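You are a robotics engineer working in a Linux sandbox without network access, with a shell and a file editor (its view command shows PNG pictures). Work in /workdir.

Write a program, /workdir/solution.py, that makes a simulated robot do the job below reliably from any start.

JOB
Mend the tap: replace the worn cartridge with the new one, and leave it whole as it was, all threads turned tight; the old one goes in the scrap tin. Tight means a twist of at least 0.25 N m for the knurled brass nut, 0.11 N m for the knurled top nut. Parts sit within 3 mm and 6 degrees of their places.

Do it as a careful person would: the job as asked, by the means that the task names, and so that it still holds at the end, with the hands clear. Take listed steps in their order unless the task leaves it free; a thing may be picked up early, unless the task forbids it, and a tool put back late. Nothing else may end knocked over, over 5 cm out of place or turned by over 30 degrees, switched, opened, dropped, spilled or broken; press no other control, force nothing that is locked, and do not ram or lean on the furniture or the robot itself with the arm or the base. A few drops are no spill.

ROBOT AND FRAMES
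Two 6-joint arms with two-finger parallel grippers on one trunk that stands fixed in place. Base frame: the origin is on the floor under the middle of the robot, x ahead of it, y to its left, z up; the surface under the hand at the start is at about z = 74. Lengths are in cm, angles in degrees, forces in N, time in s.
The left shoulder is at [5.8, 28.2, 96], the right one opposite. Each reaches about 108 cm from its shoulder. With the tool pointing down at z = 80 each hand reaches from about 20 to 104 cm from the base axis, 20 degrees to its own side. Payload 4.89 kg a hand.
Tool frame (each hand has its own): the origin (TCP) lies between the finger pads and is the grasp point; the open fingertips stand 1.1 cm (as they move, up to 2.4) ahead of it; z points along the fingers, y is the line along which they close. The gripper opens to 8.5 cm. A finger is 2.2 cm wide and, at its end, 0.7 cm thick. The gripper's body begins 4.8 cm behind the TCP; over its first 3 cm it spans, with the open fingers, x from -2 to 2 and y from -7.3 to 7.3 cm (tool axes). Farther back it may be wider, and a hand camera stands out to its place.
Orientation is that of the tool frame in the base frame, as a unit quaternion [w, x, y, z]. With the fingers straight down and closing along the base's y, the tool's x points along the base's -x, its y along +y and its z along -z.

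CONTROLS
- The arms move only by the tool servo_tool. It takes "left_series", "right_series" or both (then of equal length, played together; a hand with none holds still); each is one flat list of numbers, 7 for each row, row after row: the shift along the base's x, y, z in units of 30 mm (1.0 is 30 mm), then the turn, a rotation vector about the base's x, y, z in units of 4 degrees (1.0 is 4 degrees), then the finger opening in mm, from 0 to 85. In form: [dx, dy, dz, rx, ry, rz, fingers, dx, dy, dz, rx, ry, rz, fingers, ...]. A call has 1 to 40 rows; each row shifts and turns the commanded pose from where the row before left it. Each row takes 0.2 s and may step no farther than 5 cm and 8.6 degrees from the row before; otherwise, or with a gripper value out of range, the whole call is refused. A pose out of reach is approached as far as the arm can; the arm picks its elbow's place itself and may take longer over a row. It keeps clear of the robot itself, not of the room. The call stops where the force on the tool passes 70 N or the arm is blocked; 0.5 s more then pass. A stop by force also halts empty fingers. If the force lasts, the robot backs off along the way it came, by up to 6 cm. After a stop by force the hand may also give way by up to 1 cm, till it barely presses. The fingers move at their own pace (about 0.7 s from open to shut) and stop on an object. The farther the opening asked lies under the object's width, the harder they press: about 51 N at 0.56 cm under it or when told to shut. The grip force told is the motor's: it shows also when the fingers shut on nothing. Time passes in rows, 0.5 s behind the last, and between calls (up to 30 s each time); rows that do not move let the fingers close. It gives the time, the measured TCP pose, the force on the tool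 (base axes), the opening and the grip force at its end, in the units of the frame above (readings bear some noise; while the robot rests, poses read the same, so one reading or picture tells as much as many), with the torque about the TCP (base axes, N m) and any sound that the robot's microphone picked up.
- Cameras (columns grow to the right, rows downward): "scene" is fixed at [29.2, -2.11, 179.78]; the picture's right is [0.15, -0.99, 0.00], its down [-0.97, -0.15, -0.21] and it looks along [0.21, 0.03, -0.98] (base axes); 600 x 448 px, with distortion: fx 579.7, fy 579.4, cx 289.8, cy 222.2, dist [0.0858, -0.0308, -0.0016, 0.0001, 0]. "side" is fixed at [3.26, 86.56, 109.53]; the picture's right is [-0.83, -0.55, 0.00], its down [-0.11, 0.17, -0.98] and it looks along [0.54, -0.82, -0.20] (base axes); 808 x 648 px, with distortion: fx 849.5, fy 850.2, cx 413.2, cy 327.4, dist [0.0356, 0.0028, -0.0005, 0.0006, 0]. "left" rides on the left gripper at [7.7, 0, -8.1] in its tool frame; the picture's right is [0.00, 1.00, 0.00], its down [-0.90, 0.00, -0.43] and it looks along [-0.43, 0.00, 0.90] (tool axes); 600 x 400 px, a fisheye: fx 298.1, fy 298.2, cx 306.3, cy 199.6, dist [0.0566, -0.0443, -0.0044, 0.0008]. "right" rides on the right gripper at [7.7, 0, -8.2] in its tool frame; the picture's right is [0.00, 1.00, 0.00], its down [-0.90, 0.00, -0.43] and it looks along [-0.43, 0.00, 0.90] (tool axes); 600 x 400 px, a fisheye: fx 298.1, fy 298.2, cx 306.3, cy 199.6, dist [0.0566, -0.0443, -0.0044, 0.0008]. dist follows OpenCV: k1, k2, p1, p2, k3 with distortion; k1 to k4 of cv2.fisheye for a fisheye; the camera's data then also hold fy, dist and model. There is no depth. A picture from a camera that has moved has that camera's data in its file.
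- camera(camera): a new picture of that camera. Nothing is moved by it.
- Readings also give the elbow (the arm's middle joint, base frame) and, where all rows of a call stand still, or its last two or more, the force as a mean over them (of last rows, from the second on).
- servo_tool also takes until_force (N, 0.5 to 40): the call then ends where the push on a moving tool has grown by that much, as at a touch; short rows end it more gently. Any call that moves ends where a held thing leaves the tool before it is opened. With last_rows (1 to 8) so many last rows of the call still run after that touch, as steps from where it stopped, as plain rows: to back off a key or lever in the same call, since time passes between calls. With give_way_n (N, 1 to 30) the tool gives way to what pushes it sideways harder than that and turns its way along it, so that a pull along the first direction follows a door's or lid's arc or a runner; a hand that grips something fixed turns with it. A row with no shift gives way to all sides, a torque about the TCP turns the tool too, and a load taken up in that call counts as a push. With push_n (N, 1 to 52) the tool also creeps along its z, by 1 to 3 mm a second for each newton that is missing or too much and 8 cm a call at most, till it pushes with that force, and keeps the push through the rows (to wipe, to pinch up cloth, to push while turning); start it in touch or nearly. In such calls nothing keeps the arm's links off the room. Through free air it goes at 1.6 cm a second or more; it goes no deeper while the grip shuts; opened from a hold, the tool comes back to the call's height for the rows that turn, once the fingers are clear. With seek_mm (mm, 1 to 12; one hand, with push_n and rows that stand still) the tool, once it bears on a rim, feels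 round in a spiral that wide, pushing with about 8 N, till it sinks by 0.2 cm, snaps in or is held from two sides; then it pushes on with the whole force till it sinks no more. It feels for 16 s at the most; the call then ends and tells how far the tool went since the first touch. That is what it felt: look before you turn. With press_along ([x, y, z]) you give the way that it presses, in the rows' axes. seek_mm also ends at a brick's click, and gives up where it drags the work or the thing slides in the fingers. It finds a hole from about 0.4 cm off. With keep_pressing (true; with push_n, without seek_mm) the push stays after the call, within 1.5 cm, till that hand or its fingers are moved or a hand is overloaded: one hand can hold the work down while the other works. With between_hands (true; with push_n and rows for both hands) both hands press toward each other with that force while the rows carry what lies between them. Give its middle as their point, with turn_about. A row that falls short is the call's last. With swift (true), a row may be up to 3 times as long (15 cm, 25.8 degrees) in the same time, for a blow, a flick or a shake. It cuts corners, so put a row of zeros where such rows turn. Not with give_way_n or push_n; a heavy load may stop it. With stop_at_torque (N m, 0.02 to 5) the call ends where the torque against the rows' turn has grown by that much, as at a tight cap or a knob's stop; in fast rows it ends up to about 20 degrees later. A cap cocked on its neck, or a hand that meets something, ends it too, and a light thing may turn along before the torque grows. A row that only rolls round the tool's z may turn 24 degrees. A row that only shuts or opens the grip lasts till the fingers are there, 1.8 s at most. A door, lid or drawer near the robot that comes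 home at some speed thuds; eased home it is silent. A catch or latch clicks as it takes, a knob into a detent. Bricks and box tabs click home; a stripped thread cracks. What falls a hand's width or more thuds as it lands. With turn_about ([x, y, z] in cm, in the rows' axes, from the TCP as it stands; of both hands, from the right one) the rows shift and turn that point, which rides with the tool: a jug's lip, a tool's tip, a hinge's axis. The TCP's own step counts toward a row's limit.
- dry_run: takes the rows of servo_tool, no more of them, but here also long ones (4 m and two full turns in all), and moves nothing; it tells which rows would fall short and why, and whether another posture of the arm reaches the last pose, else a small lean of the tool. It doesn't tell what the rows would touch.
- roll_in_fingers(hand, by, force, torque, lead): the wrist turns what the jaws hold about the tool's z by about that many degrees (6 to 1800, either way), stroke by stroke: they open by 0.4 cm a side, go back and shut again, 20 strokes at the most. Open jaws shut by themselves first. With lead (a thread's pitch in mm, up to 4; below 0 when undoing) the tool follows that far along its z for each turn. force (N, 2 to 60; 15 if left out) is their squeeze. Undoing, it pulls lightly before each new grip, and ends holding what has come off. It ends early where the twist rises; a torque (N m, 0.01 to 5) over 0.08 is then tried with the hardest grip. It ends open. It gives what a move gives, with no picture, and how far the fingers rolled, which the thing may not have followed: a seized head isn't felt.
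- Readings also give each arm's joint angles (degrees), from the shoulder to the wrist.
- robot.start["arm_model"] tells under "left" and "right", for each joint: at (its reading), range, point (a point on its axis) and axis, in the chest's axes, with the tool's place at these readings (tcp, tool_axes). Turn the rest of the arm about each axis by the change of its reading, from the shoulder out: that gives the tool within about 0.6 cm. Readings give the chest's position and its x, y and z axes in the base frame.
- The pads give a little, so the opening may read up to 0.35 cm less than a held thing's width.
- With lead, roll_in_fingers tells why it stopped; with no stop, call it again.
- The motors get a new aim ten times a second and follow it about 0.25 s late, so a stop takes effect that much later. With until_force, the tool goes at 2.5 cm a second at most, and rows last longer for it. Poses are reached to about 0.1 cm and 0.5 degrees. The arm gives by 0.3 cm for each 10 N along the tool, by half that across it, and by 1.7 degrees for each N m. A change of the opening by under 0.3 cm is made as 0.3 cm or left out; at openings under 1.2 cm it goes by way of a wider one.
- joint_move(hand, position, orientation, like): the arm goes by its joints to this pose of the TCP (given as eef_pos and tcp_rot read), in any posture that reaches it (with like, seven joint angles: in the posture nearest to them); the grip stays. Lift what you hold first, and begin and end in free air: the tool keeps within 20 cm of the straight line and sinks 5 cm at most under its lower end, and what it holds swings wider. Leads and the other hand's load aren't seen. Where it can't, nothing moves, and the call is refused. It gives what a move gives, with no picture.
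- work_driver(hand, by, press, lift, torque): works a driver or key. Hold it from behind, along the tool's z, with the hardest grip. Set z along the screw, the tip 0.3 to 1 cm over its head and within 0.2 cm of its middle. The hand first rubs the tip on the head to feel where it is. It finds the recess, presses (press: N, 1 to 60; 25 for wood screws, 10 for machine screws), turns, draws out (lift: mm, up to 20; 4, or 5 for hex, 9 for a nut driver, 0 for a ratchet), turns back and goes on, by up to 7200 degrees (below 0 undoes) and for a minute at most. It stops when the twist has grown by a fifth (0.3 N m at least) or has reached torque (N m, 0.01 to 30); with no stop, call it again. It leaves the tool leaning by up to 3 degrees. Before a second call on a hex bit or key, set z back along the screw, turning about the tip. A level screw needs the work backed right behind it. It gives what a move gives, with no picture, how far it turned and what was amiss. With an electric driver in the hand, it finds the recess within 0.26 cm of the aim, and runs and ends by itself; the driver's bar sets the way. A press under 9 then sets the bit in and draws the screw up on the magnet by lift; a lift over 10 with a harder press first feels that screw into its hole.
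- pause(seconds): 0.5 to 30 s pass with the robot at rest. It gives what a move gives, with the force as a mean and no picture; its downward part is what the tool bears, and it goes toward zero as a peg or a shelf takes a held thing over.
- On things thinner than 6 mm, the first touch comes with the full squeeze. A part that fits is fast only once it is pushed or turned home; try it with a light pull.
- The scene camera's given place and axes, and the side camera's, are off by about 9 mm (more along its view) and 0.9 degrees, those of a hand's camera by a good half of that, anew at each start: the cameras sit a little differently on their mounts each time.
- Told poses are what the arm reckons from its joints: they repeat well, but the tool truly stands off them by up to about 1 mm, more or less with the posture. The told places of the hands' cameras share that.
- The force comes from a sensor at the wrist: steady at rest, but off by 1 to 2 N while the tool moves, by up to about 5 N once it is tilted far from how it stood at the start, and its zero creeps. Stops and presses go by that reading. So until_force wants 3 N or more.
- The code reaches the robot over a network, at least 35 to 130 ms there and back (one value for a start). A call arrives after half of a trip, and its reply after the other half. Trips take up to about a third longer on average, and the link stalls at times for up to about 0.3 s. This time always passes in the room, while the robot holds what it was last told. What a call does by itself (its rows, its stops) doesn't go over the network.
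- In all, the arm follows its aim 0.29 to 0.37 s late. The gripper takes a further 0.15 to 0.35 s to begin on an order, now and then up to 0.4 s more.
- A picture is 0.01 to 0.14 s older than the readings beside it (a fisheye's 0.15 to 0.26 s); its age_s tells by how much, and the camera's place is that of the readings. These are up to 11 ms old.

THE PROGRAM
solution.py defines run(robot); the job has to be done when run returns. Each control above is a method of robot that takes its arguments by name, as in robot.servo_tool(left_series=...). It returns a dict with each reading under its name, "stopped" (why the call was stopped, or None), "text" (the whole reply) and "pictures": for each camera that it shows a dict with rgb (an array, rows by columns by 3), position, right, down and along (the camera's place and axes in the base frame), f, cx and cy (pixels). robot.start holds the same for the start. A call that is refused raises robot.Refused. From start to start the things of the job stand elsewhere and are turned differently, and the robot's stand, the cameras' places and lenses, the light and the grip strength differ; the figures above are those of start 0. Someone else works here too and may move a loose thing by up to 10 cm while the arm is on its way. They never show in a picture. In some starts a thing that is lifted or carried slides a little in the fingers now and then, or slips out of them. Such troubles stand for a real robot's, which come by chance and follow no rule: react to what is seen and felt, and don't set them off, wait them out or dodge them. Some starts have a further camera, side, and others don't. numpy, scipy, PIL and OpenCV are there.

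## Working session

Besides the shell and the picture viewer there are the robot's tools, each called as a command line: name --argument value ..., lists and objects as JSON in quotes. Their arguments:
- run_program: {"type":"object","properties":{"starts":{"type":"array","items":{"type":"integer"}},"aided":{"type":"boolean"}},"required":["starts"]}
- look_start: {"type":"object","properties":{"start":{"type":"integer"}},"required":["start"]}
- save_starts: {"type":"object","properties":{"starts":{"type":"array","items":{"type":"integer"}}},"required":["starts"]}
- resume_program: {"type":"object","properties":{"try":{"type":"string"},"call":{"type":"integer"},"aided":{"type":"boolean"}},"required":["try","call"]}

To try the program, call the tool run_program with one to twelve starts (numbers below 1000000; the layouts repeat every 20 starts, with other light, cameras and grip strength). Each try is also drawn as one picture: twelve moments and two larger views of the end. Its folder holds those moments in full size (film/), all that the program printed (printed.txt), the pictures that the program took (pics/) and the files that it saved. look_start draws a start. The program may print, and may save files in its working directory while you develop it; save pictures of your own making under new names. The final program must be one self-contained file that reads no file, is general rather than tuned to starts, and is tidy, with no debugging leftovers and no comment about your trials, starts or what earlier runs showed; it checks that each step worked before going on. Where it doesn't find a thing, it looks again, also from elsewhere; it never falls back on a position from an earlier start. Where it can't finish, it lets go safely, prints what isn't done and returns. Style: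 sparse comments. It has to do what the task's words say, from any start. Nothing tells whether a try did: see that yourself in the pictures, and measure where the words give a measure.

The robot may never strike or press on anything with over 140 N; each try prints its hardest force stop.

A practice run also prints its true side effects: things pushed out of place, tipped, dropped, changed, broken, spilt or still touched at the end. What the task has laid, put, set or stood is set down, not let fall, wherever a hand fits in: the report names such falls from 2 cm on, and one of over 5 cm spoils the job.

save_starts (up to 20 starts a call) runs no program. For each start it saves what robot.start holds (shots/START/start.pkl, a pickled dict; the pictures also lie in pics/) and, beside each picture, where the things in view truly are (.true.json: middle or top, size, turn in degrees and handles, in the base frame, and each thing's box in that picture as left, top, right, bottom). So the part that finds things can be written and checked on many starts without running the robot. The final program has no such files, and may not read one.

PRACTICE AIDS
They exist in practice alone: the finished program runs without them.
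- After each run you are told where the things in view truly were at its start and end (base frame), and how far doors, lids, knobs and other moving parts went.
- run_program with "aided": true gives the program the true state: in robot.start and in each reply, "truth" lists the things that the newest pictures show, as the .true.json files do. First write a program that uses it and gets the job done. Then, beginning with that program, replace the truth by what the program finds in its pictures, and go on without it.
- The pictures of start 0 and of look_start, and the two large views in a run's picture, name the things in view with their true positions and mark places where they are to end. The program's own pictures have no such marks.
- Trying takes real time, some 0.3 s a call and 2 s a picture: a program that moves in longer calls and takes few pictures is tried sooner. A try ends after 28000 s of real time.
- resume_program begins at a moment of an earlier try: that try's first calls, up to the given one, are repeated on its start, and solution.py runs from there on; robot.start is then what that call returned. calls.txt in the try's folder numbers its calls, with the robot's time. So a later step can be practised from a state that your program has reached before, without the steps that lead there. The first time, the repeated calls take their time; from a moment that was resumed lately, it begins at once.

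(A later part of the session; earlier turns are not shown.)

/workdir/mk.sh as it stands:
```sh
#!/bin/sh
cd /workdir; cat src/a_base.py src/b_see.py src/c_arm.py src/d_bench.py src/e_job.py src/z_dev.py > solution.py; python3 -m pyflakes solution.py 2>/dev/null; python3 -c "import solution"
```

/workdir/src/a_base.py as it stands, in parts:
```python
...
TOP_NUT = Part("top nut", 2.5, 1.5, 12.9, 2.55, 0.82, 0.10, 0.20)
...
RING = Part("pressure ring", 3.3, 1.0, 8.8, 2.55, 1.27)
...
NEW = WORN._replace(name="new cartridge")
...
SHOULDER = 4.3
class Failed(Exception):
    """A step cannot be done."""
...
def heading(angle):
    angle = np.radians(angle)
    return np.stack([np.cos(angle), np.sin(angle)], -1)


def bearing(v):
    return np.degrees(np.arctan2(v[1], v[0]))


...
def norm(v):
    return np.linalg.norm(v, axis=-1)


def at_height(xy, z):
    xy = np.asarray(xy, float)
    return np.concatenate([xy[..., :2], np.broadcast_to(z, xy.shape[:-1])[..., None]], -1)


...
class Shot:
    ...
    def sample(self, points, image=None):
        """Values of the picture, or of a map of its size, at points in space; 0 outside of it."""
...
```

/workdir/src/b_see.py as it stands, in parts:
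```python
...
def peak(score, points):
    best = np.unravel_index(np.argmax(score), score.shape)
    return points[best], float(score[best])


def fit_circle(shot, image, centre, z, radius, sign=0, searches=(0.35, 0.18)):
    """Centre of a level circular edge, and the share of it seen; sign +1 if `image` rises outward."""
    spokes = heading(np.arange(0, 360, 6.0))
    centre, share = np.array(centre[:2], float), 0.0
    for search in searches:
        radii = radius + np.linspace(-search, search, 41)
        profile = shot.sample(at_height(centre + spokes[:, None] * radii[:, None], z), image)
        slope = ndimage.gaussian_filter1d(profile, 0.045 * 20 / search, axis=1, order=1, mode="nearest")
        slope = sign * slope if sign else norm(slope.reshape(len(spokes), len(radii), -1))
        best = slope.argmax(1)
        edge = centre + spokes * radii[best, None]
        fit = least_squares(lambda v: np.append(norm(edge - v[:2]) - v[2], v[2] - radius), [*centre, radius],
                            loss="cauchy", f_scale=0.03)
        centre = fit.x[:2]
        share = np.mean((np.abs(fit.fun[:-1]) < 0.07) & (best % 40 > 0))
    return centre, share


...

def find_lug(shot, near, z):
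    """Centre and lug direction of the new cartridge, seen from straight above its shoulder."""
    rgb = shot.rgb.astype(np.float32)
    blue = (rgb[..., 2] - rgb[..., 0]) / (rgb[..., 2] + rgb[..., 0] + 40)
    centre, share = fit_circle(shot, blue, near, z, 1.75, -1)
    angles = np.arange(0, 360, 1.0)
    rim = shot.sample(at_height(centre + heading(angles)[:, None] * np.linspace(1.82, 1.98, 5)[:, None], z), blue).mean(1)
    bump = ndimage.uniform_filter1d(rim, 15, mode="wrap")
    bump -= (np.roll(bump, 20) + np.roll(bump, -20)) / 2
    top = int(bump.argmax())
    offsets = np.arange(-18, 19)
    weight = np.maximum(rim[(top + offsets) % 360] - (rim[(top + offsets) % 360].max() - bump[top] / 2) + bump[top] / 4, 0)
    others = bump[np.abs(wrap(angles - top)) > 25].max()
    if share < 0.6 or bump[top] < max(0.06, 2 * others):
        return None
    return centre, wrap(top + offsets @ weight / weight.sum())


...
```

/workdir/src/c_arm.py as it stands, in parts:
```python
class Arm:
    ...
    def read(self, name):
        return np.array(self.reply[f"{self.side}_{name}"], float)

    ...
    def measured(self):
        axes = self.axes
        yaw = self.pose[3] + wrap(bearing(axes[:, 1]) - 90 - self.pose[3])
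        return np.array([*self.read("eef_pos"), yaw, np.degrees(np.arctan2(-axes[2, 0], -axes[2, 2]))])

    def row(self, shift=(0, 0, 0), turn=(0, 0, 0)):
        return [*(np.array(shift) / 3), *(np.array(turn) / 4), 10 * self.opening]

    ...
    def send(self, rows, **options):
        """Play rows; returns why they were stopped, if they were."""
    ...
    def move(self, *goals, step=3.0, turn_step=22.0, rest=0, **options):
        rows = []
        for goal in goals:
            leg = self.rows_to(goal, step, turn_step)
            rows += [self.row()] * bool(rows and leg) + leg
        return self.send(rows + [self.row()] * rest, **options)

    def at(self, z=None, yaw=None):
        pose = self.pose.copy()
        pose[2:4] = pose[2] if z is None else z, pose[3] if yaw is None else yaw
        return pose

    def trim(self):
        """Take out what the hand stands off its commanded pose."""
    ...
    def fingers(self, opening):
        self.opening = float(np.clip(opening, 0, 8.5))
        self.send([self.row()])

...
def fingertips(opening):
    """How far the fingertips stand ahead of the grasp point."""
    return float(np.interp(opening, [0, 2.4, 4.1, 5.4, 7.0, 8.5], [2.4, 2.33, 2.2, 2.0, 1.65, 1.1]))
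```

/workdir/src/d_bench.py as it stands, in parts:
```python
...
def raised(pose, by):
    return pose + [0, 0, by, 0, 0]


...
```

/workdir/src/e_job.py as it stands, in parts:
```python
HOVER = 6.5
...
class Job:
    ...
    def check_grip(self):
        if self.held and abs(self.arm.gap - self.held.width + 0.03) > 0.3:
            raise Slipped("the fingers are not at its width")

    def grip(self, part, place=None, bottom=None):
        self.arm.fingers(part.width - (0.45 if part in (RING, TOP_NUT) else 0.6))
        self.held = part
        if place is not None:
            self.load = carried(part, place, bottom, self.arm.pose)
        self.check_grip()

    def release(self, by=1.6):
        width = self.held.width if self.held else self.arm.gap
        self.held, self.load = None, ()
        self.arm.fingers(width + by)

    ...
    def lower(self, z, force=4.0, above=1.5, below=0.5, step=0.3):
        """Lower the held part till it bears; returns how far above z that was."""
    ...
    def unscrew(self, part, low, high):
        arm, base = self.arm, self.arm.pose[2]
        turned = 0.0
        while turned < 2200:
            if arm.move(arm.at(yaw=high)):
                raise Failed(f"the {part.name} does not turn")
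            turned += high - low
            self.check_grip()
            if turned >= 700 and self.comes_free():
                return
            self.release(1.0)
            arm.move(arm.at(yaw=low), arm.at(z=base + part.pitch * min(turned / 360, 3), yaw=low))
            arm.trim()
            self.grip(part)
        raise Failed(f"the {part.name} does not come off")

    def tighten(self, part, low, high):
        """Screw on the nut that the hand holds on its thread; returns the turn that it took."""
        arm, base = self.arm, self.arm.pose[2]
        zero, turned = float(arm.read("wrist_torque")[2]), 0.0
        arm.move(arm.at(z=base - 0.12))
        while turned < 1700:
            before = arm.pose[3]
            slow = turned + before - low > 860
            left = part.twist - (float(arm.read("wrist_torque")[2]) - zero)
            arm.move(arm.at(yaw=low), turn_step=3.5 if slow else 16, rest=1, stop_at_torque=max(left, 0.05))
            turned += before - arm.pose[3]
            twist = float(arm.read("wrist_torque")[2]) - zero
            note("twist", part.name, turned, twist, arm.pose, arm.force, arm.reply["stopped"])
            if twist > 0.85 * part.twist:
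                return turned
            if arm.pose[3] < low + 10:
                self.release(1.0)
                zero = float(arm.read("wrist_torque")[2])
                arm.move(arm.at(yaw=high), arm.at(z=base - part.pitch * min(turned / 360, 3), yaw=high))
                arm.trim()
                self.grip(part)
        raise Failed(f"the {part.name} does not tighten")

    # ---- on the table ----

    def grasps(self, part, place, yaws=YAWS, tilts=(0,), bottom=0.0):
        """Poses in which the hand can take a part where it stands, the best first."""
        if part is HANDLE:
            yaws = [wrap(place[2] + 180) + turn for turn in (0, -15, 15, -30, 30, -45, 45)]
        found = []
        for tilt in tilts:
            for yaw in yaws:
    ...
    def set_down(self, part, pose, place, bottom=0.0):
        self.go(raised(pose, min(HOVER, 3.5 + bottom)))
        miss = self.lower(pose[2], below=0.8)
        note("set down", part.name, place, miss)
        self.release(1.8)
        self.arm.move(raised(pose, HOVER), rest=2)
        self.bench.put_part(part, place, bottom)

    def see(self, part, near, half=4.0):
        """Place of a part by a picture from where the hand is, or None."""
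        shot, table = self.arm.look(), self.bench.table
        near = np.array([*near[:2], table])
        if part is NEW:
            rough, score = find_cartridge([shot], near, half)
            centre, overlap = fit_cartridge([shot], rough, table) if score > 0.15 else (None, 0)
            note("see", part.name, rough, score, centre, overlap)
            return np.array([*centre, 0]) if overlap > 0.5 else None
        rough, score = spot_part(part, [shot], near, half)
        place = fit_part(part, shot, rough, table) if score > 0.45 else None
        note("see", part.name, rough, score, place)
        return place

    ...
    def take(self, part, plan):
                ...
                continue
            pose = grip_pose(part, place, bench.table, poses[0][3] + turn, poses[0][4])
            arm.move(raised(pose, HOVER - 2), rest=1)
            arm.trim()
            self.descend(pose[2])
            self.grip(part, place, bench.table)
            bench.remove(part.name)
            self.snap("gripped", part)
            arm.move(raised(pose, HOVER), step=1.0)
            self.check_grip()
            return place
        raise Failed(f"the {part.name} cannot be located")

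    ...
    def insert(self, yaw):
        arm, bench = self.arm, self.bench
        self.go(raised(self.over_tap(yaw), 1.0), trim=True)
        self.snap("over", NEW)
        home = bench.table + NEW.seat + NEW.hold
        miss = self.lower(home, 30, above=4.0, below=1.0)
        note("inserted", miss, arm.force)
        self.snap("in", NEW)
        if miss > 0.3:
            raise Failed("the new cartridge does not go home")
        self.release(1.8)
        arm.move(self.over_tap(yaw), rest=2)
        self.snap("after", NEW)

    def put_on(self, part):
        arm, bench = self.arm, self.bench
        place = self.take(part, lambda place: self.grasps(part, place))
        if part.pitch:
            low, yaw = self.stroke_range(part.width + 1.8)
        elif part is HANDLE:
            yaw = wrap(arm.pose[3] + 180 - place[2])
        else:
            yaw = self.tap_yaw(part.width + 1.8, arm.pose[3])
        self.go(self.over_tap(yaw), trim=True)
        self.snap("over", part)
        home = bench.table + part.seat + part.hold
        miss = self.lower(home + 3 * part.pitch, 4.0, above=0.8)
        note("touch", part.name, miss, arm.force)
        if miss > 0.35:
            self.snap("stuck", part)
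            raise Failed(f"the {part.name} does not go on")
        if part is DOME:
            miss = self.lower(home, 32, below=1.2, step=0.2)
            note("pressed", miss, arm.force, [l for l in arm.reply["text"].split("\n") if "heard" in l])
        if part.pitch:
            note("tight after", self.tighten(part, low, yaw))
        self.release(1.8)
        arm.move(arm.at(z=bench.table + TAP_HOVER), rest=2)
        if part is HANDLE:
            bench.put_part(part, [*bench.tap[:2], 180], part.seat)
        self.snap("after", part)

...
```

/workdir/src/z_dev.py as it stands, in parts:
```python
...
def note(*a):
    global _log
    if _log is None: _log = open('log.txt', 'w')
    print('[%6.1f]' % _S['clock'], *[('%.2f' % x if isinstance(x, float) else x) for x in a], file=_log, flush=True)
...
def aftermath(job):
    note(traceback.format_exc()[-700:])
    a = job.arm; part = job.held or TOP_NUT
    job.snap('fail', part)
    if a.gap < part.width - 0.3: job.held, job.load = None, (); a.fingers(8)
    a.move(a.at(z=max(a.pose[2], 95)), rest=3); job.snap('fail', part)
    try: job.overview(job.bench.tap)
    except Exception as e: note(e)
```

View /workdir/v/m.png

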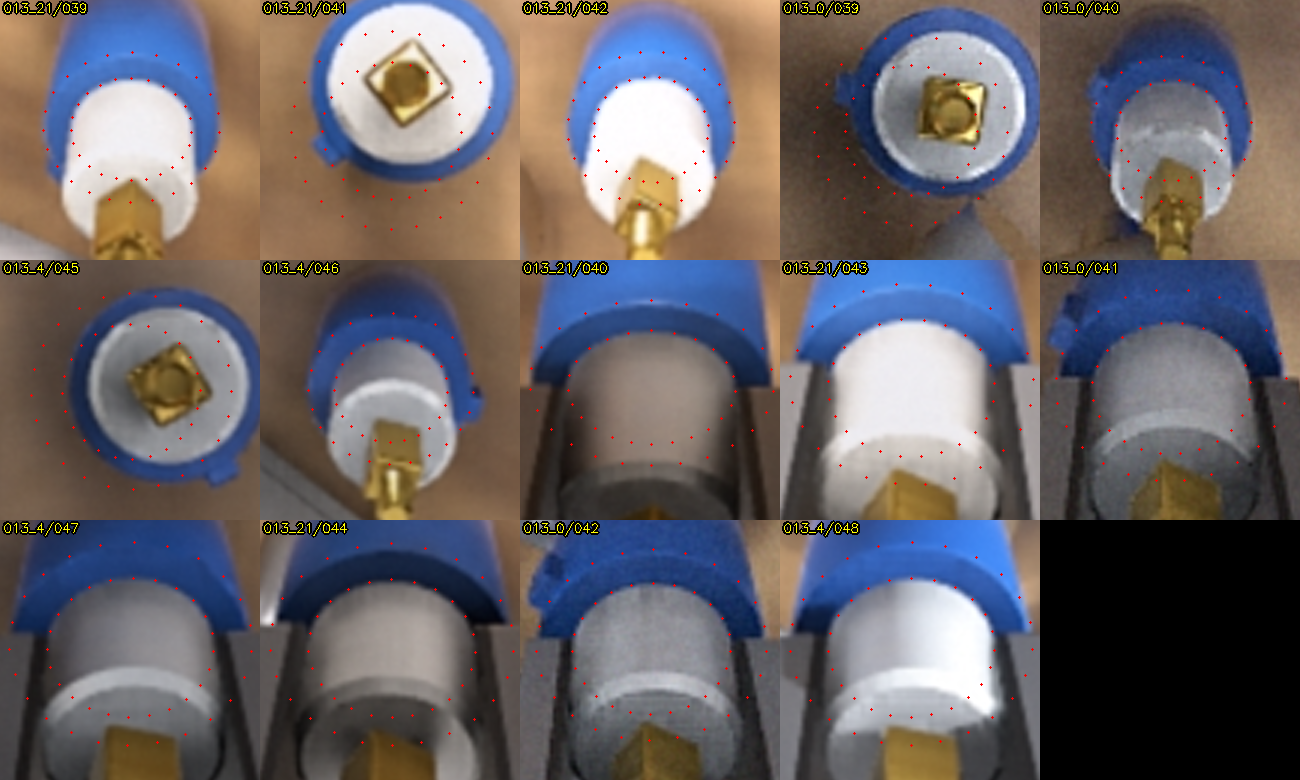

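```bash
cd /workdir; python3 - <<'E'
import re
def sub(f, a, b):
    s = open(f).read(); assert s.count(a) == 1, (f, a, s.count(a)); open(f, 'w').write(s.replace(a, b))
sub('src/b_see.py', 'def find_lug(shot, near, z):', '''def coolness(rgb):
    r, _, b = np.moveaxis(np.asarray(rgb, np.float32), -1, 0)
    return (b - r) / (b + r + 40)


def fit_neck(shot, centre, z):
    """Axis of the new cartridge, from the near side of the edge between neck and shoulder; or None."""
    image, centre = coolness(shot.rgb), np.array(centre[:2], float)
    for search in (0.7, 0.3, 0.15):
        spokes = heading(bearing(shot.place[:2] - centre) + np.arange(-60, 61, 4.0))
        edge, clear = trace_edge(shot, image, centre, spokes, z, NEW.width / 2, search, 1)
        fit = least_squares(lambda v: norm(edge - v) - NEW.width / 2, centre, loss="cauchy", f_scale=0.03)
        centre = fit.x
    return centre if np.mean((np.abs(fit.fun) < 0.07) & clear) > 0.8 else None


def find_lug(shot, near, z):''')
sub('src/b_see.py', '''    rgb = shot.rgb.astype(np.float32)
    blue = (rgb[..., 2] - rgb[..., 0]) / (rgb[..., 2] + rgb[..., 0] + 40)
    centre, share''', '''    blue = coolness(shot.rgb)
    centre, share''')
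sub('src/b_see.py', '''        radii = radius + np.linspace(-search, search, 41)
        profile = shot.sample(at_height(centre + spokes[:, None] * radii[:, None], z), image)
        slope = ndimage.gaussian_filter1d(profile, 0.045 * 20 / search, axis=1, order=1, mode="nearest")
        slope = sign * slope if sign else norm(slope.reshape(len(spokes), len(radii), -1))
        best = slope.argmax(1)
        edge = centre + spokes * radii[best, None]
''', '''        edge, clear = trace_edge(shot, image, centre, spokes, z, radius, search, sign)
''')
sub('src/b_see.py', "< 0.07) & (best % 40 > 0))", "< 0.07) & clear)")
sub('src/b_see.py', 'def fit_circle(', '''def trace_edge(shot, image, centre, spokes, z, radius, search, sign):
    """The steepest point of `image` on each spoke near the given radius, and whether it is a true peak."""
    radii = radius + np.linspace(-search, search, 41)
    profile = shot.sample(at_height(centre + spokes[:, None] * radii[:, None], z), image)
    slope = ndimage.gaussian_filter1d(profile, 0.045 * 20 / search, axis=1, order=1, mode="nearest")
    slope = sign * slope if sign else norm(slope.reshape(len(spokes), len(radii), -1))
    best = slope.argmax(1)
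    return centre + spokes * radii[best, None], best % 40 > 0


def fit_circle(''')
sub('src/e_job.py', '''            return np.array([*centre, 0]) if overlap > 0.5 else None''', '''            centre = fit_neck(shot, centre, table + SHOULDER) if overlap > 0.45 else None
            note("neck", centre)
            return None if centre is None else np.array([*centre, 0])''')
s = open('src/e_job.py').read()
a = s.index('    def tighten('); b = s.index('    # ---- on the table')
s = s[:a] + '''    def new_stroke(self, part, z, yaw, squeeze):
        """Let go of a nut, turn the hand back and grip again; returns the torque sensor's zero."""
        arm = self.arm
        self.release(1.0)
        arm.move(arm.at(yaw=yaw), arm.at(z=z, yaw=yaw))
        arm.trim()
        zero = self.twist(3)
        self.grip(part, squeeze=squeeze)
        return zero

    def twist(self, count=1):
        readings = [self.arm.read("wrist_torque")[2]]
        for _ in range(count - 1):
            self.arm.send([self.arm.row()])
            readings.append(self.arm.read("wrist_torque")[2])
        return float(np.mean(readings))

    def tighten(self, part, low, high):
        """Screw on the nut that the hand holds on its thread; returns the turn that it took."""
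        arm, base = self.arm, self.arm.pose[2]
        zero, turned = self.twist(2), 0.0
        arm.move(arm.at(z=base - 0.12))
        while turned < 1700:
            turn = min(arm.pose[3] - low, 180 if turned < 950 else 30)
            arm.move(arm.at(yaw=arm.pose[3] - turn), turn_step=16 if turned < 950 else 8, rest=1)
            turned += turn
            twist = self.twist() - zero
            note("twist", part.name, turned, twist, arm.pose, arm.force, float(arm.read("grip_force")), zero)
            seated = twist > 0.25 * part.twist and self.twist(3) - zero > 0.3 * part.twist
            if seated or arm.pose[3] < low + 10:
                zero = self.new_stroke(part, base - part.pitch * min(turned / 360, 3), high, 0.7 if seated or part is TOP_NUT else 0.33)
            if seated:
                for _ in range(14):
                    arm.move(arm.at(yaw=arm.pose[3] - 3), rest=1)
                    twist = self.twist(2) - zero
                    note("  final", twist, arm.measured()[3], float(arm.read("grip_force")))
                    if _ % 3 == 2: self.snap("final", part)
                    if twist > part.twist:
                        break
                return turned
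        raise Failed(f"the {part.name} does not tighten")

    def press_home(self, part, opening, top):
        """Push a part down with the fingertips on its top; returns how far it stands proud."""
        arm = self.arm
        z = self.bench.table + top + fingertips(opening)
        arm.move(arm.at(z=z + 1.3))
        arm.fingers(opening)
        arm.trim()
        arm.move(arm.at(z=z - 2.0), step=0.2, until_force=38)
        note("pressed", part.name, arm.pose[2] - z, arm.force, arm.gap)
        arm.move(arm.at(z=z + 0.8))
        arm.move(arm.at(z=z - 0.6), step=0.15, until_force=4)
        note("proud", part.name, arm.pose[2] - z, arm.force)
        return arm.pose[2] - z

''' + s[b:]
open('src/e_job.py', 'w').write(s)
sub('src/e_job.py', '''bottom=None):
        self.arm.fingers(part.width - (0.45 if part in (RING, TOP_NUT) else 0.6))''', '''bottom=None, squeeze=0.7):
        self.arm.fingers(part.width - (0.45 if part is RING else squeeze))''')
sub('src/e_job.py', '''            miss = self.lower(home, 32, below=1.2, step=0.2)
            note("pressed", miss, arm.force, [l for l in arm.reply["text"].split("\\n") if "heard" in l])
''', '''            self.release(1.0)
            self.press_home(part, 2.9, part.seat + part.height)
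''')
sub('src/e_job.py', '''        miss = self.lower(home, 30, above=4.0, below=1.0)''', '''        miss = self.lower(home + 3.0, 6, above=1.4, below=0)
        note("entered", miss, arm.force)
        if miss < 0.3:
            miss = self.lower(home, 17, above=4.0, below=0.3)''')
sub('src/e_job.py', '''        if miss > 0.3:
            raise Failed("the new cartridge does not go home")
        self.release(1.8)
''', '''        if miss > 2.5:
            raise Failed("the new cartridge does not go home")
        self.release(1.0)
        self.press_home(NEW, 1.6, NEW.seat + 6.2)
''')
sub('src/e_job.py', '''        miss = self.lower(pose[2], below=0.8)
''', '''        self.snap("carried", part)
        miss = self.lower(pose[2], below=0.8)
''')
sub('src/e_job.py', '''            arm.move(raised(pose, HOVER), step=1.0)
            self.check_grip()
''', '''            arm.move(raised(pose, HOVER), step=1.0)
            self.check_grip()
            self.snap("lifted", part)
''')
sub('src/z_dev.py', '''    note(traceback.format_exc()[-700:])''', '''    note('TRACE', ' > '.join(f.name for f in traceback.extract_tb(sys.exc_info()[2])), sys.exc_info()[1])''')
E
./mk.sh
```

```text
(no output)
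```

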